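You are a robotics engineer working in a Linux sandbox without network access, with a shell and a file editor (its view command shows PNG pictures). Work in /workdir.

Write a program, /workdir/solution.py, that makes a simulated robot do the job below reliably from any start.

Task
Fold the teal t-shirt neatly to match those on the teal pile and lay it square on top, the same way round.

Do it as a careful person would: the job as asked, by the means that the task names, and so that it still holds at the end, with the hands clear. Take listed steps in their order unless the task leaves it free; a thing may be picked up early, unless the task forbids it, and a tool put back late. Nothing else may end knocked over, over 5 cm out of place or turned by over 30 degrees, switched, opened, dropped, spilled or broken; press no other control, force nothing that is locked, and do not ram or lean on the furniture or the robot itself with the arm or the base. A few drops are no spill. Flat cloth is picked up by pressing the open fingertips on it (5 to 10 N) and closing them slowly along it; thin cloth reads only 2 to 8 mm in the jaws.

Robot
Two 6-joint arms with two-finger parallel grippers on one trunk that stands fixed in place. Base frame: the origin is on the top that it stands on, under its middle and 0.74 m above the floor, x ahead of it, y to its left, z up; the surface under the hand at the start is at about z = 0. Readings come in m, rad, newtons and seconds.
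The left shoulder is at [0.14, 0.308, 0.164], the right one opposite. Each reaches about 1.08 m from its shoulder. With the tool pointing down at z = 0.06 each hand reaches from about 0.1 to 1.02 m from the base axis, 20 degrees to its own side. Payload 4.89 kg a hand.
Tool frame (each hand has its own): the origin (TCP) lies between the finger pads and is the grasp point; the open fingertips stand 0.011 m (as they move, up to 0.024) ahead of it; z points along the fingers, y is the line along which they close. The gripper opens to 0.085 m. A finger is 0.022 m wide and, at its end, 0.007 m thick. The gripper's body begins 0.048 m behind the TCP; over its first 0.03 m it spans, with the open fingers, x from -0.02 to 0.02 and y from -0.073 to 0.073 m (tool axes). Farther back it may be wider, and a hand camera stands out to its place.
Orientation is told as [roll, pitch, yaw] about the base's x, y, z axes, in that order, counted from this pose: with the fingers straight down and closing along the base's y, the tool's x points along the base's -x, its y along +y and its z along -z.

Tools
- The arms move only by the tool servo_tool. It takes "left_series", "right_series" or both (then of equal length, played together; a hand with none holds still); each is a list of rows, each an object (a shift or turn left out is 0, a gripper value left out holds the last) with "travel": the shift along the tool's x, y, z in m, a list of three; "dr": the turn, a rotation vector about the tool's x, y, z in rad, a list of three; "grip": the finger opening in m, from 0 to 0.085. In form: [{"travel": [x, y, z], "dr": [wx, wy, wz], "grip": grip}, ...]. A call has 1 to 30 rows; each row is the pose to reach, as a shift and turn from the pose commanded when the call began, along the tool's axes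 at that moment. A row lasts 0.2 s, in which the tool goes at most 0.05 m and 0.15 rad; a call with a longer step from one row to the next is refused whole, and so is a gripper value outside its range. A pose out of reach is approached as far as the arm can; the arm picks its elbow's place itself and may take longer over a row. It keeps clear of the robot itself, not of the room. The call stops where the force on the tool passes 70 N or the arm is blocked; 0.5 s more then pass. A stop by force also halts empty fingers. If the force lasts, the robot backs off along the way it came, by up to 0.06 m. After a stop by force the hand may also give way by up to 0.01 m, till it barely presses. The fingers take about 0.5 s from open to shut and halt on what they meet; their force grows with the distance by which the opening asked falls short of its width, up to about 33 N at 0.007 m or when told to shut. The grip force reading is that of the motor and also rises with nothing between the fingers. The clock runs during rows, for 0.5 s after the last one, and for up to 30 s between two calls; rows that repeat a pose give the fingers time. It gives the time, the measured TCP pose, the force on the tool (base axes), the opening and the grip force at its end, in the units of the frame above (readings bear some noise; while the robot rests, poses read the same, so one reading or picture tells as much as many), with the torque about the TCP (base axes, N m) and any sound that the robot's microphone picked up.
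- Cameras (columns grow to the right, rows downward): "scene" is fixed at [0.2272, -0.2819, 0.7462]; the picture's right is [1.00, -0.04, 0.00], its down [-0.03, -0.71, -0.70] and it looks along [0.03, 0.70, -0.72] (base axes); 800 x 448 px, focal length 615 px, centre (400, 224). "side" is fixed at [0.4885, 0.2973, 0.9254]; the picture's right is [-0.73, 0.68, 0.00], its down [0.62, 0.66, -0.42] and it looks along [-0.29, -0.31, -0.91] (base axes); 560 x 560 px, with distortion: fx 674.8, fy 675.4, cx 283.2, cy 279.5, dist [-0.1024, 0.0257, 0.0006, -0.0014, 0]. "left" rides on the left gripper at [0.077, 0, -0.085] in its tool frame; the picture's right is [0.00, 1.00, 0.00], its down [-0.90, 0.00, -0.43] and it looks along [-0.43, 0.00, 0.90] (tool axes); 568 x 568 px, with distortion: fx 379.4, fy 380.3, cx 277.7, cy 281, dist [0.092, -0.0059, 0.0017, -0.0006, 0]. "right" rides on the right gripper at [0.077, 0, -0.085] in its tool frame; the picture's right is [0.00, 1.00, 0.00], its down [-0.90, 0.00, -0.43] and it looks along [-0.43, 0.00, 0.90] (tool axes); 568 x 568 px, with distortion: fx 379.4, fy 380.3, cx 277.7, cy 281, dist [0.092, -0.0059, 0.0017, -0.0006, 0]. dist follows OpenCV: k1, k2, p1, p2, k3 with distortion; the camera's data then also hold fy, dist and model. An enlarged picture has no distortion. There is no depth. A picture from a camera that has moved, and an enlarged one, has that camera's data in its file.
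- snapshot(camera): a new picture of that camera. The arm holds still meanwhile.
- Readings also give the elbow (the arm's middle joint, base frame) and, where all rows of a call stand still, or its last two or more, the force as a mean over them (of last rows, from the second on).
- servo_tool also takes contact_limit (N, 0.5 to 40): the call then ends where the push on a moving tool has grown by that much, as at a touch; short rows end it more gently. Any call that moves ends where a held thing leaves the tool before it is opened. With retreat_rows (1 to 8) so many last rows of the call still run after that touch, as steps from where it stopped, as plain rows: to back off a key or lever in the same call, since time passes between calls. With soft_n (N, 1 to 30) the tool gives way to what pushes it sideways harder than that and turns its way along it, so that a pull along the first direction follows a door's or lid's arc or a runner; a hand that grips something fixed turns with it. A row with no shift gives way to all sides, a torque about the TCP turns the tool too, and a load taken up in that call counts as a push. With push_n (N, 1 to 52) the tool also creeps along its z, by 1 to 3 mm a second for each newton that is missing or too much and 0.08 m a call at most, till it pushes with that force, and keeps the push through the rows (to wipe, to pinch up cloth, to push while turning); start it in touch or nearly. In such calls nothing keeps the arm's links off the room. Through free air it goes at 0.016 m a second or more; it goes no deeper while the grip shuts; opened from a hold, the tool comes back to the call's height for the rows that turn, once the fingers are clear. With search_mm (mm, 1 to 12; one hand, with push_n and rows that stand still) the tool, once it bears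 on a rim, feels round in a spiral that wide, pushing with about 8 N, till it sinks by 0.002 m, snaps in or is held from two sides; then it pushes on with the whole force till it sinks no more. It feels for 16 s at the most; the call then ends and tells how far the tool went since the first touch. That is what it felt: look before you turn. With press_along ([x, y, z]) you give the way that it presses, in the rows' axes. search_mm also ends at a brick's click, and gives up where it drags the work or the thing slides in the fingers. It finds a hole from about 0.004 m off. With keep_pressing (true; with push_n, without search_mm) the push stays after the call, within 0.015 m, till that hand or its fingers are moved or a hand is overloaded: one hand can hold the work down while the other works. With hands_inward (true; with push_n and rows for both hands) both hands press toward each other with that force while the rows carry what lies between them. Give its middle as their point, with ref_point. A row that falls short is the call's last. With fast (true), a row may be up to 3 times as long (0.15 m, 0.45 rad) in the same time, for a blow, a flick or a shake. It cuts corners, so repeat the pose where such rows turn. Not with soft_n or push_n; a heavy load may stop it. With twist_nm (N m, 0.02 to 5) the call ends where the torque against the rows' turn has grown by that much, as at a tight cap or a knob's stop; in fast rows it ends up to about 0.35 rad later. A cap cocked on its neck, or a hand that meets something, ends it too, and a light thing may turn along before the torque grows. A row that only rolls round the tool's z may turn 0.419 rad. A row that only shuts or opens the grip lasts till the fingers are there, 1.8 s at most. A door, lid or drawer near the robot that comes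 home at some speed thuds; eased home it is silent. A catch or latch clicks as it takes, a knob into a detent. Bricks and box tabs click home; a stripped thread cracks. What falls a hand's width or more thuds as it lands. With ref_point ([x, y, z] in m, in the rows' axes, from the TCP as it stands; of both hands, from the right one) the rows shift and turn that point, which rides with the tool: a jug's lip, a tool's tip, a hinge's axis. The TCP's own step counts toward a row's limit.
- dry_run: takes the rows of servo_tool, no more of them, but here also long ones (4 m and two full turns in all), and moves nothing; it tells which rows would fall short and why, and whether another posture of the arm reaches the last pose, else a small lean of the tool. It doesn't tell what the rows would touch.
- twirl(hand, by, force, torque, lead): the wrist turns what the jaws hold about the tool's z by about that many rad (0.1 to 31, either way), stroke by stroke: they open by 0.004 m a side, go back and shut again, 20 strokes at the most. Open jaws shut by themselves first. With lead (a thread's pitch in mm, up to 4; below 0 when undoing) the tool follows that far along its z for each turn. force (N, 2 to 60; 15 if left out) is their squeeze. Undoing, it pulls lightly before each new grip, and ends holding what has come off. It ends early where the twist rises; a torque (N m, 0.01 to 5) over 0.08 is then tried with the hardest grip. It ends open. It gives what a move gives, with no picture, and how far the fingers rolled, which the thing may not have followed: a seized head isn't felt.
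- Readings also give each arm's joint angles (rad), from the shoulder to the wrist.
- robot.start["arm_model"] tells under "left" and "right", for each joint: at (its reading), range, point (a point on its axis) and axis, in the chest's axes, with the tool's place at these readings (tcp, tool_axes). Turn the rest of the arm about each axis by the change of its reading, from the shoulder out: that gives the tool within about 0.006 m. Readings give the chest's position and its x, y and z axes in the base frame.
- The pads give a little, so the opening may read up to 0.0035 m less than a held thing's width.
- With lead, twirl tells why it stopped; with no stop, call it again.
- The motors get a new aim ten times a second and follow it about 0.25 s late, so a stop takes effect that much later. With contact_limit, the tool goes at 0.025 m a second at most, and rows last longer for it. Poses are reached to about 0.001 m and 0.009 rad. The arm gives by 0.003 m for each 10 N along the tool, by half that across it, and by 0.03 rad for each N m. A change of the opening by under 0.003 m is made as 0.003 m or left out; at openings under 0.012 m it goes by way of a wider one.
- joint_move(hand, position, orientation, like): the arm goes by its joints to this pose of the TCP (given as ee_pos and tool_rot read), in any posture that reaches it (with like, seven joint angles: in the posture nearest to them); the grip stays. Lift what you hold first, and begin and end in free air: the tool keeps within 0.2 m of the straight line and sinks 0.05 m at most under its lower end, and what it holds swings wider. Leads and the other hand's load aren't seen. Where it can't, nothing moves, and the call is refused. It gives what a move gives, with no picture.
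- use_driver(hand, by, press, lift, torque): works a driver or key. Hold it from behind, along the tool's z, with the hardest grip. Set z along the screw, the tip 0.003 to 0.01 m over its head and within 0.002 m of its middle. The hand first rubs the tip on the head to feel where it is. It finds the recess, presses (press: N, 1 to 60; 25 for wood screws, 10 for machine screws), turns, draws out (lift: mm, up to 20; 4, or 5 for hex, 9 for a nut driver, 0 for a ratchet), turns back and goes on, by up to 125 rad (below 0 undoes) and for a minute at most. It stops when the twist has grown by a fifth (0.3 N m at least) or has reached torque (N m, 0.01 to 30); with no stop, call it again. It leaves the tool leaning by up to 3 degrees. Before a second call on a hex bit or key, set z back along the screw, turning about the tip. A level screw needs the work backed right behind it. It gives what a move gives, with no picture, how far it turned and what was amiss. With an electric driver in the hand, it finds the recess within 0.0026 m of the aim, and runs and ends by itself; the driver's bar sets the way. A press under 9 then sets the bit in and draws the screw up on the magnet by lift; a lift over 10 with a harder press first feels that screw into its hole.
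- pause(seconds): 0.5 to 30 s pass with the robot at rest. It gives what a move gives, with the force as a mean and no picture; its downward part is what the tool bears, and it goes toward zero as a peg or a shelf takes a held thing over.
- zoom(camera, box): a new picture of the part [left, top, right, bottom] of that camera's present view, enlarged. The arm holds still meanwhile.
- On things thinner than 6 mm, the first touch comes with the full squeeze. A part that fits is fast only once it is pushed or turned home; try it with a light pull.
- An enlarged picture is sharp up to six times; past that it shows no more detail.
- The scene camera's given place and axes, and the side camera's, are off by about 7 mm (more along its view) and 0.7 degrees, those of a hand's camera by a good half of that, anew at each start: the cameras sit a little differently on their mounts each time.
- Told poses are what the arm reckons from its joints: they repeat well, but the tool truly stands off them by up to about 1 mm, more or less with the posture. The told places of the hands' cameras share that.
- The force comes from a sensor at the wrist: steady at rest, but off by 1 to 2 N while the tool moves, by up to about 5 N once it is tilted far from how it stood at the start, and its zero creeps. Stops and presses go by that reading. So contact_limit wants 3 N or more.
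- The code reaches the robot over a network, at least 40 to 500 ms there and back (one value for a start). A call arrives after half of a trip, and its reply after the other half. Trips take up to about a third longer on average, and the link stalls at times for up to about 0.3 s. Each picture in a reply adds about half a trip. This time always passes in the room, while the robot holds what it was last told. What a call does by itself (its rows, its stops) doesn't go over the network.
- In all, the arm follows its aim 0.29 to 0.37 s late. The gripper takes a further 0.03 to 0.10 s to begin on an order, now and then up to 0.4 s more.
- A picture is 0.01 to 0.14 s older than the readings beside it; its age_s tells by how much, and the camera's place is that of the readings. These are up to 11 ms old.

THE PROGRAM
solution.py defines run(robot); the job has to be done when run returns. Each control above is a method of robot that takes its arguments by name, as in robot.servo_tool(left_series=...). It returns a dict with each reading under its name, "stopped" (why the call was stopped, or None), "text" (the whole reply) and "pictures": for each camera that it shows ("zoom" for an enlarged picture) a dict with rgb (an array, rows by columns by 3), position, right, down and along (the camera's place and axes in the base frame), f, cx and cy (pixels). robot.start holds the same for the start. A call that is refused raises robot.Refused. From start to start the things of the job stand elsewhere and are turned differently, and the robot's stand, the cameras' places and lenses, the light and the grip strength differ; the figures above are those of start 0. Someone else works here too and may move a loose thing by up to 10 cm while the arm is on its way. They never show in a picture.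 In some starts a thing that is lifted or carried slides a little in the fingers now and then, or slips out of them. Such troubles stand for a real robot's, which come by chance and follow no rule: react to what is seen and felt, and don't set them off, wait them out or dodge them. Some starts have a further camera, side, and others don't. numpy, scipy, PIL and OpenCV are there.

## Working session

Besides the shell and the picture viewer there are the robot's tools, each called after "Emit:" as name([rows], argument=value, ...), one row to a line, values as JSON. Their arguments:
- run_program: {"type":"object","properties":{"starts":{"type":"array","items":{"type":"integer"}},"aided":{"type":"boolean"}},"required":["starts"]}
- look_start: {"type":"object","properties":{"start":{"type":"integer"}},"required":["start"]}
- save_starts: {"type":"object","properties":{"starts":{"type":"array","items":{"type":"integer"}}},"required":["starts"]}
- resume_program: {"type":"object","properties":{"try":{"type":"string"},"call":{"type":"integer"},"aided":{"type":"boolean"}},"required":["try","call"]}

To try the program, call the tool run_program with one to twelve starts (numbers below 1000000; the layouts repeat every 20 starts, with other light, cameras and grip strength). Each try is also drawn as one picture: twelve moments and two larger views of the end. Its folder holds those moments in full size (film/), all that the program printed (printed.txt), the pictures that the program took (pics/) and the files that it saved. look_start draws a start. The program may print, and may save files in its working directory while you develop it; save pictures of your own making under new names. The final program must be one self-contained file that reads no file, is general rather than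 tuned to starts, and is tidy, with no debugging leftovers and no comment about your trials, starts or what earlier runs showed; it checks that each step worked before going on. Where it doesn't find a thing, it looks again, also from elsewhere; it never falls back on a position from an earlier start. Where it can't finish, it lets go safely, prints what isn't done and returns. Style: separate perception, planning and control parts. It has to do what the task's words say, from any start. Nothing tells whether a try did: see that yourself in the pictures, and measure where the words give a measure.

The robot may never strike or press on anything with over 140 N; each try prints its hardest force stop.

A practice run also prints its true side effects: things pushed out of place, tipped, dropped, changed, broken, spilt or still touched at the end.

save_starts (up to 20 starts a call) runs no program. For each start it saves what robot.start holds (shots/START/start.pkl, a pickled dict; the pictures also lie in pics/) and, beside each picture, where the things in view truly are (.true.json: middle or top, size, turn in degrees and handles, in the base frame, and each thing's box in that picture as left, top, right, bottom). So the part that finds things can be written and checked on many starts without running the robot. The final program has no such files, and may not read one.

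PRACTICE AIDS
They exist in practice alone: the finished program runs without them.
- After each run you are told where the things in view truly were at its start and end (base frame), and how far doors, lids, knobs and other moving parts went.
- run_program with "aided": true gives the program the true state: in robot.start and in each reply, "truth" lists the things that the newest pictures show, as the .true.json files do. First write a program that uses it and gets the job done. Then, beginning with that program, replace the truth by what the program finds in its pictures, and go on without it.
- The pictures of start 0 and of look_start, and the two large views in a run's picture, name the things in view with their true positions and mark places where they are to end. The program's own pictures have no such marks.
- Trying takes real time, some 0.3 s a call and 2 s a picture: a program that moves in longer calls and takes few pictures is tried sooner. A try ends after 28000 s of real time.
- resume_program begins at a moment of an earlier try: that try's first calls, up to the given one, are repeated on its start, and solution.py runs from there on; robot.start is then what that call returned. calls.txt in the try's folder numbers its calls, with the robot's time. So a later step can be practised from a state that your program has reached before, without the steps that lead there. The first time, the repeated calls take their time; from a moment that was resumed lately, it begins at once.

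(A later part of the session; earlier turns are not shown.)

```bash
cd /workdir; cat dev/src/kinematics.py dev/src/motion.py
```

```text
import numpy as np
from scipy.spatial.transform import Rotation

HANDS = ("left", "right")
TOOL_DOWN = np.diag([-1.0, 1.0, -1.0])
X, Y, Z, ROLL, PITCH, YAW, GRIP = range(7)
OPEN = 0.085


def unit(v):
    v = np.asarray(v, float)
    return v / np.maximum(np.linalg.norm(v, axis=-1, keepdims=True), 1e-12)


def wrap(angle):
    return (angle + np.pi) % (2 * np.pi) - np.pi


def heading(v):
    return float(np.arctan2(v[1], v[0]))


def direction(angle):
    return np.array([np.cos(angle), np.sin(angle)])


def tool_axes(angles):
    """Rotation matrices of the tool for [roll, pitch, yaw] rows."""
    return Rotation.from_euler("xyz", angles).as_matrix() @ TOOL_DOWN


def segment_gaps(a0, a1, b0, b1):
    """Shortest distances between segments; the arguments broadcast."""
    u, v, w = a1 - a0, b1 - b0, a0 - b0
    uu, vv, uv = (u * u).sum(-1) + 1e-12, (v * v).sum(-1) + 1e-12, (u * v).sum(-1)
    uw, vw = (u * w).sum(-1), (v * w).sum(-1)
    s = np.clip((uv * vw - vv * uw) / np.maximum(uu * vv - uv * uv, 1e-12), 0, 1)
    t = np.clip((uv * s + vw) / vv, 0, 1)
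    s = np.clip((uv * t - uw) / uu, 0, 1)
    return np.linalg.norm(w + s[..., None] * u - t[..., None] * v, axis=-1)


class Arm:
    """Closed-form posture of one arm (elbow up) and its outline as capsules."""

    # pedestal, shoulder, upper arm, elbow, forearm, wrist 1, 2 and 3, knuckles, fingers, camera
    RADII = np.array([0.075, 0.06, 0.055, 0.06, 0.045, 0.045, 0.045, 0.045, 0.025, 0.015, 0.025])
    HAND_PARTS = slice(5, None)

    def __init__(self, model, chest):
        points = np.array(model["point"])[[0, 1, 3, 4, 5, 6]] + chest
        across = np.array(model["axis"][1])
        self.base = points[0]
        self.side = 1.0 if self.base[1] < 0 else -1.0
        self.limits = np.array(model["range"])[[0, 1, 3, 4, 5, 6]]
        flat = points - np.outer(points @ across, across)
        self.upper, self.fore = np.linalg.norm(np.diff(flat[1:4], axis=0), axis=1)
        self.wrist = abs((points[5] - points[4]) @ model["axis"][5])
        self.offset = abs((points[5] - points[0]) @ across)
        self.tool = abs((model["tcp"] + chest - points[4]) @ model["axis"][6])

    def solve(self, poses):
        """Joint angles, the margin (rad) to limits and singularities, and capsules for each pose."""
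        axes = tool_axes(poses[:, ROLL:GRIP])
        tcp, (tx, ty, tz) = poses[:, :3], axes.transpose(2, 0, 1)
        up = np.array([0.0, 0.0, 1.0])
        hub = tcp - self.tool * tz
        rel = hub - self.base
        radius = np.hypot(rel[:, 0], rel[:, 1])
        swing = np.arctan2(rel[:, 1], rel[:, 0]) - self.side * np.arcsin(np.minimum(self.offset / radius, 1))
        out = np.c_[np.cos(swing), np.sin(swing), 0 * swing]
        inward = self.side * np.cross(up, out)
        link = unit(self.side * np.cross(tz, inward))
        knee = hub - self.wrist * link
        r, h = ((knee - self.base) * out).sum(1), knee[:, 2] - self.base[2]
        bend = (r * r + h * h - self.upper ** 2 - self.fore ** 2) / (2 * self.upper * self.fore)
        q3 = np.arccos(np.clip(bend, -1, 1))
        q2 = np.arctan2(r, h) - np.arctan2(self.fore * np.sin(q3), self.upper + self.fore * np.cos(q3))
        q4 = q2 + q3 + np.pi / 2 - np.arctan2((link * out).sum(1), link[:, 2])
        q4 = wrap(q4 - self.limits[3].mean()) + self.limits[3].mean()
        q5 = np.arccos(np.clip((tz * inward).sum(1), -1, 1))
        q6 = self.side * np.arctan2((link * ty).sum(1), -(link * tx).sum(1))
        joints = np.c_[self.side * swing, q2, q3, q4, q5, q6]
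        margin = np.minimum(joints - self.limits[:, 0], self.limits[:, 1] - joints).min(1)
        margin = np.min([margin, 4 * (0.98 - bend), np.sin(q5) - 0.25, 5 * (radius - self.offset - 0.04)], axis=0)

        hinge = np.broadcast_to(self.base, hub.shape)
        elbow = hinge + self.upper * (np.sin(q2)[:, None] * out + np.cos(q2)[:, None] * up)
        shift = self.offset * inward
        jaw = (poses[:, GRIP:] / 2 + 0.003) * ty
        knuckle = (0.038 + 0.13 * poses[:, GRIP:]) * ty
        capsules = [(hinge - 0.16 * up, hinge), (hinge, hinge + 1.1 * shift), (hinge + shift, elbow + shift),
                    (elbow + 1.1 * shift, elbow), (elbow, knee - shift), (knee - 1.1 * shift, knee),
                    (knee - 0.015 * link, hub), (hub - 0.015 * tz, tcp - 0.11 * tz),
                    (tcp - 0.075 * tz - knuckle, tcp - 0.075 * tz + knuckle), (tcp - jaw, tcp + jaw),
                    (tcp - 0.13 * tz - 0.05 * tx, tcp - 0.095 * tz + 0.08 * tx)]
        return joints, margin, np.array(capsules).transpose(1, 2, 0, 3)
from kinematics import *
from collections import namedtuple


def tip_reach(opening):
    """How far the fingertips stand ahead of the TCP at an opening."""
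    return 0.024 - 0.057 + np.sqrt(0.057 ** 2 - np.maximum(opening / 2 - 0.006, 0) ** 2)


def tips_to_tcp(tips):
    """TCP poses for poses that give the fingertips' place and lowest height."""
    poses = tips.copy()
    poses[:, :3] -= tip_reach(tips[:, GRIP:]) * tool_axes(tips[:, ROLL:GRIP])[:, :, 2]
    poses[:, Z] += 0.009 * np.abs(np.sin(tips[:, PITCH]))
    return poses


def tcp_to_tips(pose):
    return 2 * pose - tips_to_tcp(pose[None])[0]


class Route:
    """Fingertip rows for both hands. Pitch is only a wish: Cell.plan settles it;
    steadiness tells how much it matters that a hand keeps its pitch while it holds cloth."""

    FIELDS = {"z": Z, "roll": ROLL, "pitch": PITCH, "yaw": YAW, "grip": GRIP}

    def __init__(self, cell, poses):
        self.cell, self.breaks, self.surcharge, self.steadiness = cell, {}, 0.0, 1.0
        self.rows = {h: [tcp_to_tips(poses[h])] for h in HANDS}
        self.firm = {h: [1.0] for h in HANDS}
        self.load = {h: [0.0] for h in HANDS}

    def at(self, hand):
        return self.rows[hand][-1]

    def to(self, goals, rows=1, step=0.048, turn=0.3, curved=False):
        """Adds a leg. goals maps hands to dicts with any of at, FIELDS, firm (how much
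        the pitch matters from there on) and load (how far cloth hangs under the fingers)."""
        ends = {}
        for hand in HANDS:
            end, goal = self.at(hand).copy(), goals.get(hand, {})
            place = goal.get("at", ())
            end[:len(place)] = place
            for name, index in self.FIELDS.items():
                end[index] = goal.get(name, end[index])
            change = end - self.at(hand)
            rows = max(rows, np.linalg.norm(change[:3]) / step, np.linalg.norm(change[ROLL:GRIP]) / turn)
            ends[hand] = end
        rows = int(np.ceil(rows))
        for hand in HANDS:
            start, goal, pivot = self.at(hand), goals.get(hand, {}), self.cell.bases[hand]
            leg = np.linspace(start, ends[hand], rows + 1)[1:]
            if curved:
                radii = np.linspace(*(np.linalg.norm(p[:2] - pivot) for p in (start, ends[hand])), rows + 1)[1:]
                leg[:, :2] = pivot + radii[:, None] * unit(leg[:, :2] - pivot)
            self.rows[hand] += list(leg)
            firm = goal.get("firm", self.firm[hand][-1])
            self.firm[hand] += [min(firm, 1.0) if curved and goal else firm] * (rows - 1) + [firm]
            self.load[hand] += [goal.get("load", self.load[hand][-1])] * rows
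        return self

    def pause_here(self, watch=(), lifted=False, **options):
        """Ends a piece, which is to be played with these options of servo_tool;
        watch names the hands that are then about to pinch."""
        self.breaks[len(self.rows["left"]) - 1] = options, tuple(watch), lifted
        return self


Piece = namedtuple("Piece", "poses options watch lifted")


class Plan:
    def __init__(self, poses, breaks, cost, margin):
        self.poses, self.cost, self.margin = poses, cost, margin
        cuts = sorted({0, *breaks, len(poses["left"]) - 1})
        self.pieces = [Piece({h: poses[h][a + 1:b + 1] for h in HANDS}, *breaks.get(b, ({}, (), False)))
                       for a, b in zip(cuts, cuts[1:])]


class Cell:
    """The two arms, the camera mast between them, the table top and the wall."""

    MAST = np.array([[[0.0, 0.0, 0.0], [0.03, 0.0, 0.1]], [[0.01, 0.0, 0.12], [-0.25, 0.0, 1.0]]])
    MAST_RADII = np.array([0.05, 0.025])
    LAMP_HEIGHT = 1.1
    PITCHES = np.arange(-12, 13) * 0.1
    COMFORT = 0.025
    KEEP_OUT = np.tile([0.025, 0.045, 0.028, 0.025, 0.012, 0.01, 0.01, 0.01, 0.008, 0.008, 0.01], (7, 1))
    KEEP_OUT[:4, 2], KEEP_OUT[-1, -1] = 0.016, 0.025

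    def __init__(self, start, wall):
        chest = np.array(start["chest position"])
        self.arms = {h: Arm(start["arm_model"][h], chest) for h in HANDS}
        self.bases = {h: self.arms[h].base[:2] for h in HANDS}
        self.wall = wall

    def margins(self, hand, poses, load):
        """Room (m) that one arm has to its limits and the fixed things, and its capsules."""
        arm = self.arms[hand]
        joints, slack, ends = arm.solve(poses)
        radii, part = Arm.RADII, Arm.HAND_PARTS
        wrist_turn = arm.side * (joints[:, 0] * arm.side - poses[:, YAW])
        room = [0.15 * slack, 0.15 * (arm.limits[5, 1] + 0.5 - np.abs(wrist_turn)),
                (self.wall - ends[..., X].max(0) - radii).min(1),
                (self.LAMP_HEIGHT - ends[..., Z].max(0) - radii).min(1),
                (ends[..., Z].min(0) - radii)[:, [5, 6, 7, 8, 10]].min(1)]
        gaps = segment_gaps(ends[0, :, 2:, None], ends[1, :, 2:, None], self.MAST[:, 0], self.MAST[:, 1])
        room.append((gaps - radii[2:, None] - self.MAST_RADII).min((1, 2)))
        gaps = segment_gaps(ends[0, :, 6:, None], ends[1, :, 6:, None], ends[0, :, None, :3], ends[1, :, None, :3])
        room.append((gaps - radii[6:, None] - radii[:3]).min((1, 2)) + 0.01)
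        gaps = segment_gaps(ends[0, :, 8:], ends[1, :, 8:], ends[0, :, 4:5], ends[1, :, 4:5])
        room.append((gaps - radii[8:] - radii[4]).min(1))
        bottom = poses[:, :3] - np.minimum(load, poses[:, Z])[:, None] * (0, 0, 1)
        gaps = segment_gaps(poses[:, None, :3], bottom[:, None], ends[0, :, :3], ends[1, :, :3])
        room.append((gaps - radii[:3]).min(1))
        return np.min(room, axis=0), ends

    @staticmethod
    def between(ends, others):
        """Room between the outer parts of one arm and the whole of the other."""
        gaps = segment_gaps(ends[0, ..., 4:, None, :], ends[1, ..., 4:, None, :],
                            others[0, ..., None, :, :], others[1, ..., None, :, :])
        return (gaps - Arm.RADII[4:, None] - Arm.RADII - Cell.KEEP_OUT).min((-1, -2))

    def _smoothest(self, cost, start, steadiness):
        """Cheapest run of pitches through a rows-by-pitches cost table."""
        change = np.abs(self.PITCHES[:, None] - self.PITCHES)
        moving = np.where(change < 0.25, 0.5 * change + 20 * change ** 2, 1e6)
        total, back = 300 * (self.PITCHES - start) ** 2, []
        for row, weight in zip(cost[1:], steadiness[1:]):
            options = total + weight * moving
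            back.append(options.argmin(1))
            total = options.min(1) + row
        run = [total.argmin()]
        for pointers in back[::-1]:
            run.append(pointers[run[-1]])
        return np.array(run[::-1]), total.min()

    def plan(self, route):
        """Picks each row's pitch so that both arms have room."""
        count, tables = len(self.PITCHES), {}
        for hand in HANDS:
            tips = np.array(route.rows[hand])
            grid = np.repeat(tips[:, None], count, 1)
            grid[..., PITCH] = self.PITCHES
            room, ends = self.margins(hand, tips_to_tcp(grid.reshape(-1, 7)), np.repeat(route.load[hand], count))
            wish = np.array(route.firm[hand])[:, None] * (self.PITCHES - tips[:, PITCH:YAW]) ** 2
            tables[hand] = tips, room.reshape(-1, count), ends.reshape(2, len(tips), count, -1, 3), wish
        runs, costs, rooms, poses = {}, {}, {}, {}
        for hand, other in (HANDS, HANDS[::-1], HANDS, HANDS[::-1]):
            tips, room, ends, wish = tables[hand]
            index = np.arange(len(tips))
            if other in runs:
                others = tables[other][2][:, index, runs[other], None]
                room = np.minimum(room, np.minimum(self.between(ends, others), self.between(others, ends)))
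            penalty = 1.5 * (np.maximum(self.COMFORT - room, 0) / 0.01) ** 2 + 3000 * np.maximum(-room, 0)
            steadiness = np.maximum(np.where(tips[:, GRIP] == 0, route.steadiness, 1), 10 * (tips[:, Z] < 0.008))
            runs[hand], costs[hand] = self._smoothest(wish + penalty, tips[0, PITCH], steadiness)
            rooms[hand] = room[index, runs[hand]]
        for hand in HANDS:
            tips = tables[hand][0]
            tips[1:, PITCH] = self.PITCHES[runs[hand][1:]]
            poses[hand] = tips_to_tcp(tips)
        margin = min(rooms[h][1:].min() - min(rooms[h][0], 0) for h in HANDS)
        return Plan(poses, route.breaks, sum(costs.values()) + 0.3 * len(poses["left"]) + route.surcharge, margin)

    def yaw_choices(self, hand, place, jaw_angle):
        """The two yaws that close the jaws along a direction and suit the wrist at a place."""
        natural = heading(np.asarray(place[:2]) - self.bases[hand]) - 0.3 * self.arms[hand].side
        return [natural + wrap(jaw_angle + turn - natural) for turn in (-np.pi / 2, np.pi / 2)]


class Driver:
    """Plays rows of TCP poses and keeps track of what was commanded."""

    def __init__(self, robot):
        self.robot, self.reading = robot, robot.start
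        self.poses = {h: self.measured(h) for h in HANDS}

    def measured(self, hand, yaw_near=0.0):
        roll, pitch, yaw = self.reading[hand + "_tool_rot"]
        return np.r_[self.reading[hand + "_ee_pos"], roll, pitch, yaw_near + wrap(yaw - yaw_near),
                     min(self.reading[hand + "_opening"], OPEN)]

    def opening(self, hand):
        return self.reading[hand + "_opening"]

    def force(self, hand):
        return np.array(self.reading[hand + "_contact_force"])

    def play(self, piece, **options):
        """Returns why the move ended early, or None."""
        both = np.stack([np.vstack([self.poses[h], piece[h]]) for h in HANDS], 1)
        rows = [both[0]]
        for a, b in zip(both, both[1:]):
            limit = 1.0 if options else 3.0
            need = max(np.linalg.norm((b - a)[:, :3], axis=1).max() / 0.049,
                       np.abs((b - a)[:, ROLL:GRIP]).sum(1).max() / 0.148) / limit
            rows += list(np.linspace(a, b, int(need) + 2)[1:])
        calls = -(-(len(rows) - 1) // 30)
        for part in np.array_split(np.array(rows[1:]), calls):
            trouble = self._call({h: part[:, i] for i, h in enumerate(HANDS)}, options)
            if trouble:
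                return trouble
        return None

    def _series(self, hand, poses):
        """Rows of servo_tool for TCP poses."""
        path = np.vstack([self.poses[hand], poses])
        axes = tool_axes(path[:, ROLL:GRIP])
        travel = (path[1:, :3] - path[0, :3]) @ axes[0]
        turns = Rotation.from_matrix(axes[0].T @ axes[1:]).as_rotvec()
        series = [{"travel": t.tolist(), "dr": r.tolist()} for t, r in zip(travel, turns)]
        for row, before, grip in zip(series, path[:, GRIP], poses[:, GRIP]):
            if abs(grip - before) > 1e-6:
                row["grip"] = float(np.clip(grip, 0, OPEN))
        return series

    def can_follow(self, plan):
        """Asks the robot whether a plan is within its reach."""
        picks = np.unique(np.linspace(1, len(plan.poses["left"]) - 1, 30).round().astype(int))
        try:
            reply = self.robot.dry_run(**{h + "_series": self._series(h, plan.poses[h][picks]) for h in HANDS})
        except self.robot.Refused:
            return True
        return "fall short" not in reply["text"]

    def _call(self, piece, options):
        arguments = dict(options)
        for hand in HANDS:
            steps = np.diff(np.vstack([self.poses[hand], piece[hand]]), axis=0)
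            if np.abs(steps).max() < 1e-7 and (hand == "left" or "left_series" in arguments):
                continue
            arguments[hand + "_series"] = self._series(hand, piece[hand])
            if np.linalg.norm(steps[:, :3], axis=1).max() > 0.0495 or np.abs(steps[:, ROLL:GRIP]).sum(1).max() > 0.149:
                arguments["fast"] = True
        self.reading = self.robot.servo_tool(**arguments)
        trouble = self.reading["stopped"]
        for hand in HANDS:
            goal = piece[hand][-1]
            now = self.measured(hand, goal[YAW])
            miss = max(np.linalg.norm((now - goal)[:3]), np.abs(now - goal)[ROLL:GRIP].max() / 7)
            short = "hand out of reach" in self.reading["text"] and miss > 0.005
            if self.reading["stopped"] or short or "push_n" in options:
                now[GRIP] = goal[GRIP] if not self.reading["stopped"] else now[GRIP] * (now[GRIP] > 0.025)
                goal = now
            if short and miss > 0.015 and not trouble:
                trouble = hand + " hand fell short"
            self.poses[hand] = goal.copy()
        return trouble
```

```bash
cd /workdir; cat dev/src/vision.py dev/src/shapes.py
```

```text
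from kinematics import *
import cv2
from scipy import ndimage, optimize


class View:
    """A picture with its camera; offset corrects the camera's mounting (shift, turn in its own axes)."""

    def __init__(self, picture, offset=np.zeros(6)):
        self.picture, self.rgb = picture, picture["rgb"]
        told = np.array([picture["right"], picture["down"], picture["along"]], float).T
        self.origin = np.array(picture["position"]) + told @ offset[:3]
        self.axes = told @ Rotation.from_rotvec(offset[3:]).as_matrix()
        self.matrix = np.array([[picture["f"], 0, picture["cx"]],
                                [0, picture.get("fy", picture["f"]), picture["cy"]], [0, 0, 1.0]])
        self.distortion = np.array(picture.get("dist", np.zeros(5)), float)

    def project(self, points):
        local = (points - self.origin) @ self.axes
        depth = np.maximum(local[..., 2], 1e-3)
        u, v = np.clip(local[..., 0] / depth, -2, 2), np.clip(local[..., 1] / depth, -2, 2)
        k1, k2, p1, p2, _ = self.distortion
        r2 = u * u + v * v
        gain = 1 + k1 * r2 + k2 * r2 * r2
        u, v = (u * gain + 2 * p1 * u * v + p2 * (r2 + 2 * u * u), v * gain + 2 * p2 * u * v + p1 * (r2 + 2 * v * v))
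        return np.stack([u, v], -1) * np.diag(self.matrix)[:2] + self.matrix[:2, 2]

    def rays(self, pixels):
        flat = cv2.undistortPoints(np.asarray(pixels, float).reshape(-1, 1, 2), self.matrix, self.distortion)[:, 0]
        return unit(np.c_[flat, np.ones(len(flat))] @ self.axes.T)

    def on_plane(self, pixels, z):
        rays = self.rays(pixels)
        return (self.origin + rays * ((z - self.origin[Z]) / rays[:, Z:]))[:, :2]


class TopMap:
    """A view redrawn on a level plane: rows run along the base's x, columns along its y."""

    def __init__(self, view, z, low=(-0.1, -0.8), high=(0.9, 0.9), cell=0.002):
        self.view, self.z, self.low, self.cell = view, z, np.array(low, float), cell
        xs, ys = np.meshgrid(np.arange(low[0], high[0], cell), np.arange(low[1], high[1], cell), indexing="ij")
        self.places = np.stack([xs, ys], -1)
        self.pixels = view.project(np.stack([xs, ys, np.full_like(xs, z)], -1)).astype(np.float32)
        self.rgb = self.redraw(view.rgb)
        self.seen = self.redraw(unblocked(view.rgb).astype(np.uint8) * 255) > 250

    def redraw(self, image):
        return cv2.remap(image, self.pixels[..., 0], self.pixels[..., 1], cv2.INTER_LINEAR)

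    def index(self, places):
        return (np.asarray(places) - self.low) / self.cell

    def sample(self, field, places, order=1):
        return ndimage.map_coordinates(field, np.moveaxis(self.index(places), -1, 0), order=order, mode="nearest")


def unblocked(rgb):
    """Pixels of a hand camera that its open fingers leave free."""
    rows, columns = np.indices(rgb.shape[:2]) / rgb.shape[0]
    return ~((rows > 0.595) & (np.abs(columns - 0.49) > 0.215)) & (rows < 0.93)


def tealness(rgb):
    red, green, blue = np.moveaxis(cv2.GaussianBlur(rgb, (0, 0), 0.7).astype(np.float32), -1, 0)
    score = (np.minimum(green, 1.25 * blue) - red) / (green + red + 10)
    return np.where(blue < 1.12 * green + 2, score, 0)


def table_edges(view):
    """Where the table ends: x of the wall and y of its left edge (None where not seen)."""
    top = TopMap(view, 0.0, (0.2, -0.4), (0.9, 0.9))
    shade = np.log(top.rgb.astype(np.float32) + 10)
    usable = top.seen & ~ndimage.binary_dilation(tealness(top.rgb) > 0.1, iterations=10)
    xs, ys = top.places[:, 0, X], top.places[0, :, Y]

    def first_line(axis, along, allowed, least):
        change = np.abs(ndimage.gaussian_filter1d(shade, 1.5, axis=axis, order=1)).sum(-1)
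        valid = ndimage.binary_erosion(usable & allowed, iterations=5)
        profile = np.array([np.percentile(c[v], 30) if v.sum() > 30 else 0
                            for c, v in zip(np.moveaxis(change, axis, 0), np.moveaxis(valid, axis, 0))])
        if profile.max() < least:
            return None
        return float(along[np.argmax(profile > 0.6 * profile.max())])

    wall = first_line(0, xs, (xs[:, None] > 0.5) & (ys < 0.45), 0.03)
    left = first_line(1, ys, (xs[:, None] < (wall or 0.6) - 0.02) & (ys > 0.35), 0.05)
    return wall, left
from vision import *

# One half of the flat shirt: (u, d) is how far a point lies to the side of and below the collar.
HALF_WIDTH, LENGTH = 0.177, 0.47
TIP, HEM = (0.273, 0.112), (0.173, LENGTH)
NECKLINE = [(0.0, 0.01), (0.035, 0.007), (0.055, 0.0), (0.077, 0.017)]
SLEEVE = [(0.163, 0.045), TIP, (0.22, 0.205), (0.181, 0.198)]
COLLAR = [(-u, d) for u, d in NECKLINE[:0:-1]] + NECKLINE
FLANK = [(0.179, 0.36), HEM, (0.0, LENGTH)]
HALF_SHIRT = np.array(NECKLINE + SLEEVE + FLANK)
FOLDED = np.array([0.208, 0.238])
PILE_HEIGHT = 0.04


def mirrored(points):
    return np.array(points)[::-1] * (-1, 1)


def traced(corners, spacing=0.008):
    """Evenly spaced points along a part of an outline that runs anticlockwise in (u, d)."""
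    corners = np.array(corners, float)
    run = np.r_[0, np.cumsum(np.linalg.norm(np.diff(corners, axis=0), axis=1))]
    at = np.arange(spacing / 2, run[-1], spacing)
    return np.c_[np.interp(at, run, corners[:, 0]), np.interp(at, run, corners[:, 1])]


class Placement:
    """Where a shape lies: its origin and the heading of its d axis; u points to the left of that."""

    def __init__(self, origin, angle, score=1.0):
        self.origin, self.angle, self.score = np.array(origin, float), float(wrap(angle)), score
        self.axes = np.array([direction(angle + np.pi / 2), direction(angle)])

    def world(self, points):
        return self.origin + np.asarray(points, float) @ self.axes

    def local(self, places):
        return (np.asarray(places) - self.origin) @ self.axes.T


class Blob:
    """One patch of teal cloth in a top map."""

    def __init__(self, top, mask):
        self.top, self.mask = top, mask
        self.area = mask.sum() * top.cell ** 2
        self.centre = top.places[mask].mean(0)
        self.tealness = np.median(tealness(top.rgb)[mask])
        inner, outer = (cv2.distanceTransform(m.astype(np.uint8), cv2.DIST_L2, 5) for m in (mask, ~mask))
        self.depth = cv2.GaussianBlur(np.where(mask, inner - 0.5, 0.5 - outer) * top.cell, (0, 0), 1.0)
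        contours = cv2.findContours(mask.astype(np.uint8), cv2.RETR_EXTERNAL, cv2.CHAIN_APPROX_NONE)[0]
        self.contour = max(contours, key=len)[:, 0, ::-1] * top.cell + top.low
        self.cut_off = (ndimage.binary_dilation(mask, iterations=2) & ~top.seen).sum() * top.cell

    def inside(self, places):
        """Signed distance from the outline, positive on the cloth."""
        return self.top.sample(self.depth, places)

    def surroundings(self, margin):
        """Eight places round the blob."""
        ways = direction(np.arange(8) * np.pi / 4).T
        return self.contour[(self.contour @ ways.T).argmax(0)] + margin * ways

    def hull(self):
        corners = cv2.convexHull(np.int32(np.round(self.top.index(self.contour)))[:, ::-1].copy())
        return Blob(self.top, cv2.fillConvexPoly(np.zeros(self.mask.shape, np.uint8), corners, 1) > 0)

    def printed(self):
        """Places where the white print shows."""
        brightness = self.top.rgb[..., 0].astype(np.float32)
        return self.top.places[(self.depth > 0.008) & (brightness > 1.9 * np.median(brightness[self.mask]))]

    def shows_print(self):
        return len(self.printed()) * self.top.cell ** 2 > 0.0006

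    def fit(self, points, near=None):
        """Lays a traced outline onto this one, anywhere or starting from the placement near."""
        tangents = unit(np.gradient(points, axis=0))
        inward = tangents[:, ::-1] * (-1, 1)
        probes, wanted = np.vstack([points, points + 0.012 * inward]), np.repeat([0, 0.011], len(points))

        def errors(pose):
            turn = pose[..., 2, None]
            u, d = probes.T
            places = np.stack([d * np.cos(turn) - u * np.sin(turn), d * np.sin(turn) + u * np.cos(turn)], -1)
            return self.inside(places + pose[..., None, :2]) - wanted

        guesses = np.array([[*near.origin, near.angle]]) if near else self._guesses(points, tangents)
        guesses = guesses[np.argsort(np.minimum(np.abs(errors(guesses)), 0.02).sum(1))[:12]]
        poses = np.array([optimize.least_squares(errors, guess, loss="cauchy", f_scale=0.004, x_scale=(1, 1, 5),
                                                 max_nfev=25).x for guess in guesses])
        scores = np.exp(-(errors(poses) / 0.007) ** 2).mean(1)
        best = poses[scores.argmax()]
        return Placement(best[:2], best[2], float(scores.max()))

    def _guesses(self, points, tangents):
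        places = self.contour[::3]
        along = np.roll(self.contour, -5, 0)[::3] - np.roll(self.contour, 5, 0)[::3]
        guesses = []
        for index in np.linspace(2, len(points) - 3, 8).astype(int):
            (u, d), slope = points[index], heading(tangents[index, ::-1])
            for turn in np.arctan2(along[:, Y], along[:, X]) - slope + np.array([[0], [np.pi]]):
                shift = np.c_[d * np.cos(turn) - u * np.sin(turn), d * np.sin(turn) + u * np.cos(turn)]
                guesses.append(np.c_[places - shift, turn])
        return np.vstack(guesses)

    def edge(self, starts, way, reach=0.2):
        """How far one gets from places on the cloth along a direction before leaving it."""
        steps = np.arange(0, reach, 0.001)
        depth = self.inside(np.asarray(starts)[..., None, :] + steps[:, None] * way)
        return steps[np.argmax(np.concatenate([depth[..., :-1] < 0, depth[..., :1] < 1], -1), -1)]

    def tips(self):
        """Corners of the outline as (place, outward heading), the most protruding first."""
        span = int(0.045 / self.top.cell / 1.1)
        middles = (np.roll(self.contour, span, 0) + np.roll(self.contour, -span, 0)) / 2
        sharpness = np.linalg.norm(self.contour - middles, axis=1) * (self.inside(middles) > 0)
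        worth = np.linalg.norm(self.contour - self.centre, axis=1) + 2 * sharpness
        peaks = np.flatnonzero((worth == ndimage.maximum_filter1d(worth, 2 * span, mode="wrap")) & (sharpness > 0.008))
        return [(self.contour[i], heading(self.contour[i] - middles[i])) for i in peaks[np.argsort(-worth[peaks])]]


def teal_blobs(view, z, without=None):
    """Teal patches at a height, the largest first; without is a polygon to leave out."""
    top = TopMap(view, z)
    teal = tealness(top.rgb)
    mask = ((teal > 0.5 * np.median(teal[teal > 0.08]) if (teal > 0.08).any() else teal > 1) & top.seen).astype(np.uint8)
    if without is not None:
        cv2.fillConvexPoly(mask, np.int32(np.round(top.index(without)))[:, ::-1], 0)
    mask = cv2.medianBlur(mask, 3)
    mask = cv2.morphologyEx(mask, cv2.MORPH_CLOSE, cv2.getStructuringElement(cv2.MORPH_ELLIPSE, (11, 11)))
    labels, count = ndimage.label(ndimage.binary_fill_holes(mask))
    sizes = np.bincount(labels.ravel(), minlength=count + 1)[1:] * top.cell ** 2
    return [Blob(top, labels == i + 1) for i in np.argsort(-sizes) if sizes[i] > 0.003]


def rectangle(size, margin=0.0):
    return np.array([[-1, -1], [1, -1], [1, 1], [-1, 1]]) * (np.array(size) / 2 + margin)


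def bounding_box(blob, angle):
    """The tightest rectangle round a blob, its d axis near a heading: (placement of its middle, size)."""
    middle, _, degrees = cv2.minAreaRect(blob.contour.astype(np.float32))
    angle += wrap(4 * (np.radians(degrees) - angle)) / 4
    box = Placement(middle, angle)
    size = np.ptp(box.local(blob.contour), axis=0)
    box.score = blob.area / size.prod()
    return box, size


def find_folded(blob):
    """Placement of a folded shirt lying face up: the origin in its middle, d pointing away from the collar."""
    hull = blob.hull()
    box, size = bounding_box(hull, 0.0)
    if not blob.shows_print() or np.abs(size - FOLDED.mean()).max() > 0.07:
        return None
    ink = box.local(blob.printed()).mean(0)
    box, size = bounding_box(hull, box.angle + heading(ink[::-1]))
    box.score = min(box.score, blob.area / hull.area)
    return box


def flat_tips(blob, other):
    """Tips of a blob, those first that a view from elsewhere shows in the same place: they lie on the table."""
    others = np.array([place for place, _ in other.tips()]).reshape(-1, 2)

    def worth(tip):
        parallax = np.linalg.norm(others - tip[0], axis=1).min(initial=0.05)
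        return np.linalg.norm(tip[0] - blob.centre) - 2 * max(parallax - 0.01, 0)

    return sorted(blob.tips(), key=worth, reverse=True)


def sided(points, side):
    return np.array(points) if side > 0 else mirrored(points)


def find_sleeve(blob):
    """Placement of a shirt whose collar and one sleeve lie open, and that sleeve's side."""
    fits = {side: blob.fit(traced(sided(COLLAR + SLEEVE, side), 0.006)) for side in (1, -1)}
    side = max(fits, key=lambda s: fits[s].score)
    return fits[side], side


class OpenSide:
    """A shirt with one whole side spread out: its placements as told by collar, sleeve and hem corner."""

    def __init__(self, blob, side):
        self.side = side
        self.whole = blob.fit(traced(sided(COLLAR + SLEEVE + FLANK, side)))
        self.collar, self.sleeve, self.hem = (
            blob.fit(traced(sided(part, side), 0.004), self.whole)
            for part in (COLLAR + [SLEEVE[0]], [(0.195, 0.065), TIP, (0.226, 0.195)], FLANK[:2] + [(0.09, LENGTH)]))
        self.span = np.linalg.norm(self.sleeve.world(np.multiply(TIP, (side, 1)))
                                   - self.hem.world(np.multiply(HEM, (side, 1))))
        self.found = (self.whole.score > 0.38 and min(self.sleeve.score, self.hem.score) > 0.7
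                      and 0.3 < self.span < 0.41)


def corner_marks(blob, tip, angle):
    """How square a corner is, how plainly a seam shows along either edge, and how creased it is."""
    corner = blob.fit(traced([(0, 0.05), (0, 0), (0.05, 0)], 0.004), Placement(tip, angle + 0.75 * np.pi))
    steps = np.arange(-0.01, 0.07, 0.001)
    places = corner.world(np.stack(np.meshgrid(steps, steps, indexing="ij"), -1))
    pixels = blob.top.view.project(np.dstack([places, np.full(places.shape[:2], blob.top.z)])).astype(np.float32)
    patch = cv2.remap(blob.top.view.rgb, pixels[..., 0], pixels[..., 1], cv2.INTER_LINEAR)
    shade = np.log(patch[..., 1:].mean(-1) + 5)
    dip = ndimage.gaussian_filter(shade, 3.5) - ndimage.gaussian_filter(shade, 0.8)
    return (corner.score, dip[35:62, 20:32].mean(0).max(), dip[20:32, 35:62].mean(1).max(),
            np.percentile(np.abs(dip[32:62, 32:62]), 97))


def corner_lies_open(blob, tip, angle):
    """Whether a tip is a single, untwisted corner: its hem seam then shows on its right."""
    score, seam, other, creases = corner_marks(blob, tip, angle)
    return score > 0.92 and seam > max(1.6 * other, 1.1 * creases)


def far_crease(blob, shirt):
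    """Placement on the folded edge opposite an open side, if the shirt is neatly folded there."""
    whole, depths = shirt.whole, np.linspace(0.07, LENGTH - 0.05, 15)
    reach = blob.edge(whole.world(np.c_[0 * depths, depths]), -whole.axes[0], 0.3)
    slope, first = np.polyfit(depths, reach, 1)
    crease = Placement(whole.world((-first, 0)), whole.angle - np.arctan(slope))
    collar, corner = crease.local(shirt.collar.origin), crease.local(shirt.hem.world(HEM))
    hem = blob.edge(crease.world([(u, 0.3) for u in np.linspace(0.025, corner[0] - 0.025, 9)]), crease.axes[1], 0.3)
    errors = np.array([np.abs(reach - first - slope * depths).max(), collar[0] - FOLDED[0] / 2,
                       corner[0] - FOLDED[0] / 2 - HEM[0], corner[1] - collar[1] - LENGTH, np.ptp(hem)])
    print("crease", np.round(errors, 3), file=open("log.txt", "a"))
    return crease if shirt.collar.score > 0.7 and (np.abs(errors) < (0.015, 0.025, 0.04, 0.045, 0.045)).all() else None


def is_strip(box, size):
    return box.score > 0.84 and (np.abs(size - (FOLDED[0] + 0.008, LENGTH + 0.005)) < (0.028, 0.04)).all()


def is_packet(box, size):
    return box.score > 0.84 and (np.abs(size - FOLDED - 0.008) < 0.028).all()


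def hem_corners(blob, box, size):
    """The corners at the hem's end of a strip, in the axes of its box."""
    corners = []
    for side in (1, -1):
        u = side * blob.edge(box.world((0, size[1] / 2 - 0.05)), side * box.axes[0])
        corners.append(np.array([u, blob.edge(box.world((u - 0.03 * side, 0)), box.axes[1], 0.3)]))
    return corners


def collar_edge(blob, box, u):
    """How far the edge at a packet's collar end lies from its middle, u to either side."""
    return blob.edge(box.world([(u, 0), (-u, 0)]), -box.axes[1]).mean()


def mismatch(blob, view, place):
    """Share of the surroundings of a place in which a close view contradicts a blob."""
    top = TopMap(view, blob.top.z, place - 0.09, place + 0.09, 0.003)
    depth = blob.inside(top.places)
    clear = top.seen & (top.pixels[..., 1] < 0.5 * len(view.rgb)) & (np.abs(depth) > 0.015)
    return ((tealness(top.rgb) > 0.5 * blob.tealness) != (depth > 0))[clear].sum() / (clear.sum() + 50)
```

```bash
cd /workdir; cat dev/src/moves.py dev/src/job.py
```

```text
from motion import *
from shapes import *

LEFT, RIGHT = HANDS
TUNE = dict(sleeve=(0.24, 0.118), turn=(0.35, 0.75, 0.1), drag=0.055, brush=0.03, arc=0.85, bulge=0.008, corner_in=0.055, corner_u=0.078,
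            rows=6, hem_short=0.06, mu=0.6, drift=0.0, tilt=0.0, spread=0.0, unpleat=1.0, extra=0.0, hem_spread=0.0,
            ahead=0.008, late=0.0, apart=0.002, spy=False, low=0.016, watch=True, bottom=0.12, shift=0.015, top=0.06,
            tip_in=0.025, steady=25, c_lean=0.45, hem_u=0.03, hem_in=0.03, side_in=0.03,
            A=(0.05, 0.006, 0), B=(0.05, 0.002, 8), C=(0.05, 0.002, 8), D=(0.05, 0.002, 8), E=(0.05, 0.006, 0), F=(0.073, 0.007, 8))

# anchor: where the inner finger holds the cloth still; angle: heading from there to the outer finger;
# thick: how high the cloth lies under the inner finger; press: force, or 0 for a light touch
Grasp = namedtuple("Grasp", "anchor angle opening thick press surface", defaults=(0.0,))


def sag(height, length):
    """By how much cloth that is dragged from a height falls short of its flat length."""
    friction = TUNE["mu"]
    if height >= length:
        return length
    lifted = np.sqrt((1 + friction ** 2) * height ** 2 + 2 * friction * height * length) - friction * height
    scale = friction * (length - lifted)
    return lifted - scale * np.arcsinh(lifted / scale)


class Moves(Route):
    """The things that the hands do with cloth, as legs of a route."""

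    HOVER = 0.11

    def __init__(self, cell, poses, first=None):
        """first names a hand that goes ahead of the other on ways through free air."""
        super().__init__(cell, poses)
        self.first = first

    def lean(self, hand, toward, amount, yaw=None):
        """Roll that points the fingers toward a heading."""
        return amount * np.sin(toward - (self.at(hand)[YAW] if yaw is None else yaw))

    def travel(self, goals):
        """Through free air."""
        low = [h for h in goals if self.at(h)[Z] < self.HOVER - 0.01 and "at" in goals[h]]
        if low:
            self.to({h: dict(z=self.HOVER, firm=1) for h in low}, step=0.06)
        for part in ([self.first], HANDS) if self.first in goals and len(goals) > 1 else (HANDS,):
            self.to({h: goals[h] for h in part if h in goals}, step=0.11, turn=0.36, curved=True)
        return self

    def pinch(self, grasps, yaws, idle=None):
        """Sets the fingertips on the cloth; the outer finger sweeps along it to the inner one."""
        press = max(grasp.press for grasp in grasps.values())
        skim = 0.0 if press else 0.0015

        def poses(share, lift):
            goals = {}
            for hand, grasp in grasps.items():
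                width = grasp.opening * (1 - share)
                place = grasp.anchor + width / 2 * direction(grasp.angle)
                goals[hand] = dict(at=(*place, grasp.surface + (grasp.thick + skim) / 2 + lift),
                                   roll=self.lean(hand, grasp.angle, (skim - grasp.thick) / max(width, 0.025), yaws[hand]),
                                   yaw=yaws[hand], pitch=0, grip=width if width > 0.012 else 0, firm=2)
            return goals

        above = poses(0, self.HOVER)
        if len(grasps) == 2 and np.linalg.norm(grasps[LEFT].anchor - grasps[RIGHT].anchor) < 0.2:
            self.travel({h: {**above[h], "at": np.add(above[h]["at"], (0, side * 0.06, 0.04))} for h, side in zip(HANDS, (1, -1))})
        self.travel({**(idle or {}), **above}).to({}).pause_here(watch=grasps)
        self.to(poses(0, 0.025), rows=2).to(poses(0, 0.02)).to(poses(0, 0.004)).pause_here()
        self.to(poses(0, 0), rows=4 if press else 2)
        for share in np.linspace(0, 1, TUNE["rows"] + 1)[1:]:
            self.to(poses(share, 0))
        self.to(poses(1, 0.0002))
        if press:
            self.pause_here(push_n=press)
        return self.to(poses(1, 0.002)).to(poses(1, 0.012))

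    def let_go(self, hands, away):
        """Opens so that the held edge falls toward a heading, and strokes it down."""
        way = np.r_[direction(away), 0]
        self.to({h: dict(at=self.at(h)[:3] + 0.02 * way + (0, 0, 0.003), grip=0.04, load=0,
                         roll=0.3 * self.at(h)[ROLL]) for h in hands}, rows=2)
        self.to({h: dict(at=self.at(h)[:3] + 0.003 * way) for h in hands})
        self.to({h: dict(at=self.at(h)[:3] + TUNE["brush"] * way + (0, 0, 0.004), roll=0) for h in hands}, rows=2)
        return self.to({h: dict(z=self.at(h)[Z] + 0.05) for h in hands}, rows=2)

    def drag(self, ends, lengths, way, heights, lag, surface=0.0, leans=(0.0, 0.45), rows=11, drift=0.0):
        """Lowers hanging cloth along a heading. Laid flat, it would have the hands at ends; it touches
        down lag short of that and drift to the right. heights gives each hand's first and last height."""
        for share in np.linspace(0, 1, rows + 1)[1:]:
            goals, aside = {}, drift * max(1 - share / 0.4, 0) * direction(way - np.pi / 2)
            for hand, (top, bottom) in heights.items():
                z = bottom + (top - bottom) * (1 - share) ** 1.3
                short = sag(z, lengths[hand]) + lag * (1 - share)
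                goals[hand] = dict(at=(*(ends[hand] - short * direction(way) + aside), surface + z),
                                   roll=self.lean(hand, way, np.interp(share, (0, 1), leans)), load=z * (share < 0.5))
            self.to(goals, step=0.07)
        return self

    def fold(self, ends, toward, height, rows, lean):
        """Swings held edges over to their ends; toward is the heading from there to the crease."""
        starts = {h: self.at(h)[:3].copy() for h in ends}
        for angle in np.linspace(0, np.pi, rows + 1)[1:]:
            share, goals = (1 - np.cos(angle)) / 2, {}
            for hand, end in ends.items():
                span = np.r_[end, height] - starts[hand]
                arch = TUNE["arc"] * max(np.linalg.norm(span[:2]) / 2 - 0.01, 0) * np.sin(angle)
                goals[hand] = dict(at=starts[hand] + share * span + (0, 0, arch),
                                   roll=self.lean(hand, toward, lean * angle / np.pi))
            self.to(goals, step=0.07)
        return self
from planner import *

HEAP, HALF, STRIP, PACKET = range(4)


class Job:
    """Looks, decides what the shirt needs next, and has it done."""

    STEPS = 24
    EDGE_HEIGHTS = (0.005, 0.005, 0.007, 0.012)

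    def __init__(self, robot):
        self.robot, self.driver = robot, Driver(robot)
        wall = min(filter(None, (table_edges(View(robot.start["pictures"][h]))[0] for h in HANDS)), default=0.6)
        self.planner = Planner(Cell(robot.start, wall), self.driver.poses, self.driver.can_follow)
        self.region = np.array([[0.14, -0.1], [0.14, 0.5], [0.58, -0.1], [0.58, 0.5]])
        self.stage = HEAP

    # Moving

    def holds(self, hand):
        return self.driver.poses[hand][GRIP] == 0 and self.driver.opening(hand) > 0.0008

    def perform(self, plan, blob=None):
        """Plays a plan. Before a pinch the cloth must still lie as in blob; shut fingers must hold some."""
        for piece in plan.pieces:
            trouble = self.driver.play(piece.poses, **piece.options)
            if trouble:
                raise Setback(trouble)
            for hand in HANDS:
                if piece.poses[hand][-1, GRIP] == 0 and not piece.options and not self.holds(hand):
                    raise Setback(f"the {hand} hand holds nothing")
            for hand in piece.watch if blob and TUNE["watch"] else ():
                change = mismatch(blob, self.view(hand, "near"), self.driver.poses[hand][:2])
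                note("mismatch", hand, change)
                if change > 0.5:
                    raise Setback("the shirt has moved")
            for hand in HANDS if piece.lifted else ():
                self.view(hand, "lifted")
            note("piece")

    def pull_taut(self):
        """Moves the left hand away from the right one till the cloth pulls; returns their distance."""
        poses = {h: np.repeat(self.driver.poses[h][None], 24, 0) for h in HANDS}
        poses[LEFT][:, Y] += np.linspace(0.005, 0.12, 24)
        self.driver.play(poses, contact_limit=3.0)
        for hand in HANDS:
            self.driver.poses[hand][GRIP] = 0
        return np.linalg.norm(np.subtract(*(tcp_to_tips(self.driver.poses[h])[:3] for h in HANDS)))

    def let_go(self):
        """Frees both hands, laying down first whatever hangs from them."""
        high = [h for h in HANDS if self.holds(h) and self.driver.poses[h][Z] > 0.12]
        if high:
            self.stage = HEAP
            self.perform(self.planner.put_down(high[0]))
        elif any(self.driver.poses[h][GRIP] < 0.03 for h in HANDS):
            self.perform(self.planner.open_hands())

    # Looking

    def view(self, hand, tag):
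        self.robot.tag = tag
        return View(self.robot.snapshot(camera=hand)["pictures"][hand])

    def pile_region(self):
        pile = self.planner.pile
        return pile.world(rectangle(FOLDED, 0.04)) if pile else np.array([[0.1, -0.55], [0.1, 0], [0.55, -0.55], [0.55, 0]])

    def locate_pile(self):
        """Finds the pile anew. Where the shirt hides a part of it, its last place is kept."""
        found = [find_folded(blob) for blob in teal_blobs(self.view(RIGHT, "pile"), 0.035) if blob.cut_off < 0.01]
        found = [pile for pile in found if pile and pile.score > 0.8]
        if found:
            self.planner.pile = max(found, key=lambda pile: pile.score)
            note("pile", self.planner.pile.origin, np.degrees(wrap(self.planner.pile.angle + np.pi / 2)), self.planner.pile.score)
        return bool(found)

    def shirt_in(self, hand, tag):
        blobs = teal_blobs(self.view(hand, tag), self.EDGE_HEIGHTS[self.stage], self.planner.pile.world(rectangle(FOLDED, 0.015)))
        return blobs[0] if blobs else None

    def survey(self):
        """Looks from above till the pile is known and the whole shirt is in view."""
        blob = None
        for shift in ((0, 0), (0, 0), (0, -0.2), (0, 0.2), (0.15, 0), (-0.1, 0)):
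            wanted = self.pile_region() + (shift if self.planner.pile is None else (0, 0))
            self.perform(self.planner.look(self.region + (shift if blob is None else (0, 0)), wanted))
            self.locate_pile()
            blob = self.planner.pile and self.shirt_in(LEFT, f"shirt{self.stage}")
            if blob:
                self.region = blob.surroundings(0.03 if blob.cut_off < 0.01 else 0.1)
                if blob.cut_off < 0.01:
                    return blob
        if not blob:
            raise Setback("the shirt is not to be seen" if self.planner.pile else "the pile is not to be seen")
        return blob

    # Steps

    def pick_tip(self, blob):
        """A sleeve's tip if one shows, else the tip that lies most freely on the table."""
        shirt, side = find_sleeve(blob)
        if shirt.score > 0.8:
            return shirt.world(np.multiply(TIP, (side, 1))), shirt.angle + side * 1.3
        self.perform(self.planner.look(self.region, self.pile_region(), (0, 0.25 if blob.centre[Y] < 0.3 else -0.2)))
        tips = flat_tips(blob, self.shirt_in(LEFT, "aside") or blob)
        if not tips:
            raise Setback("the shirt shows no corner")
        return tips[0]

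    def unfold(self, blob):
        """Opens the heap out between a sleeve and the opposite hem corner, and folds its first side."""
        self.perform(self.planner.hang(*self.pick_tip(blob)), blob)
        for yaw in (*TUNE["turn"][1:], None):
            tail = self.shirt_in(LEFT, "tail")
            if not tail or not tail.tips():
                raise Setback("no corner trails on the table")
            x = self.driver.poses[RIGHT][X]
            tip = max(tail.tips(), key=lambda t: t[0][Y] - 0.3 * abs(t[0][X] - x))
            note("tail", *tip, np.array(corner_marks(tail, *tip)))
            if yaw is None or corner_lies_open(tail, *tip):
                break
            self.perform(self.planner.hang_again(yaw))
        self.perform(self.planner.take_tail(*tip))
        span = self.pull_taut()
        note("taut", span)
        if not 0.44 < span < 0.62:
            raise Setback("the hands do not hold opposite corners")
        self.perform(self.planner.lay_diagonal())
        blob = self.shirt_in(RIGHT, "diag")
        shirt, side = find_sleeve(blob) if blob else (None, 0)
        note("sleeve", shirt.origin, shirt.angle, shirt.score, side)
        if shirt is None or shirt.score < 0.75:
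            self.perform(self.planner.put_down(LEFT))
            raise Setback("no sleeve lies open")
        if side < 0:
            raise Setback("the sleeve is in the wrong hand")
        self.fold_first_side(blob, shirt, None, side)

    def fold_first_side(self, blob, by_sleeve, by_hem, side):
        self.perform(self.planner.lay_and_fold_side(by_sleeve, by_hem, side), blob)
        self.stage = HALF
        self.region = self.planner.layout().world([(-0.12, -0.03), (-0.12, 0.51), (0.2, 0.51), (0.3, 0.11)])

    def advance(self, blob):
        """Does the next step for the shirt as it lies; True once it is on the pile."""
        box, size = bounding_box(blob, np.pi / 2)
        face_down = not blob.shows_print()
        note("box", self.stage, box.origin, box.angle, box.score, size, face_down)
        if self.stage >= PACKET and face_down and is_packet(box, size):
            self.perform(self.planner.lay_on_pile(box, size, collar_edge(blob, box, TUNE["corner_u"])), blob)
            return True
        if self.stage >= STRIP and face_down and is_strip(box, size):
            self.stage, self.region = PACKET, box.world(rectangle(FOLDED, 0.03) + (0, (FOLDED[1] - size[1]) / 2))
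            self.perform(self.planner.fold_hem(box, size, hem_corners(blob, box, size)), blob)
            return False
        shirt = max((OpenSide(blob, side) for side in (1, -1)), key=lambda s: s.whole.score)
        note("side", shirt.side, shirt.found, np.array([shirt.whole.score, shirt.collar.score, shirt.sleeve.score, shirt.hem.score, shirt.span]))
        if shirt.found:
            crease = far_crease(blob, shirt) if self.stage >= HALF and face_down and shirt.side > 0 else None
            if crease:
                self.stage, self.region = STRIP, crease.world(rectangle((FOLDED[0], LENGTH), 0.03) + (FOLDED[0] / 2, LENGTH / 2))
                self.perform(self.planner.fold_near_side(shirt, crease), blob)
            else:
                self.fold_first_side(blob, shirt.sleeve, shirt.hem, shirt.side)
            return False
        self.stage = HEAP
        self.unfold(blob)
        return False

    def inspect(self):
        self.perform(self.planner.look(self.region, self.pile_region()))
        self.view(RIGHT, "piled")
        return True

    def work(self):
        for _ in range(self.STEPS):
            try:
                if self.advance(self.survey()) and self.inspect():
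                    return True
            except Setback as trouble:
                note("SETBACK", trouble)
                print("Starting this step over:", trouble)
                self.let_go()
        return False
```

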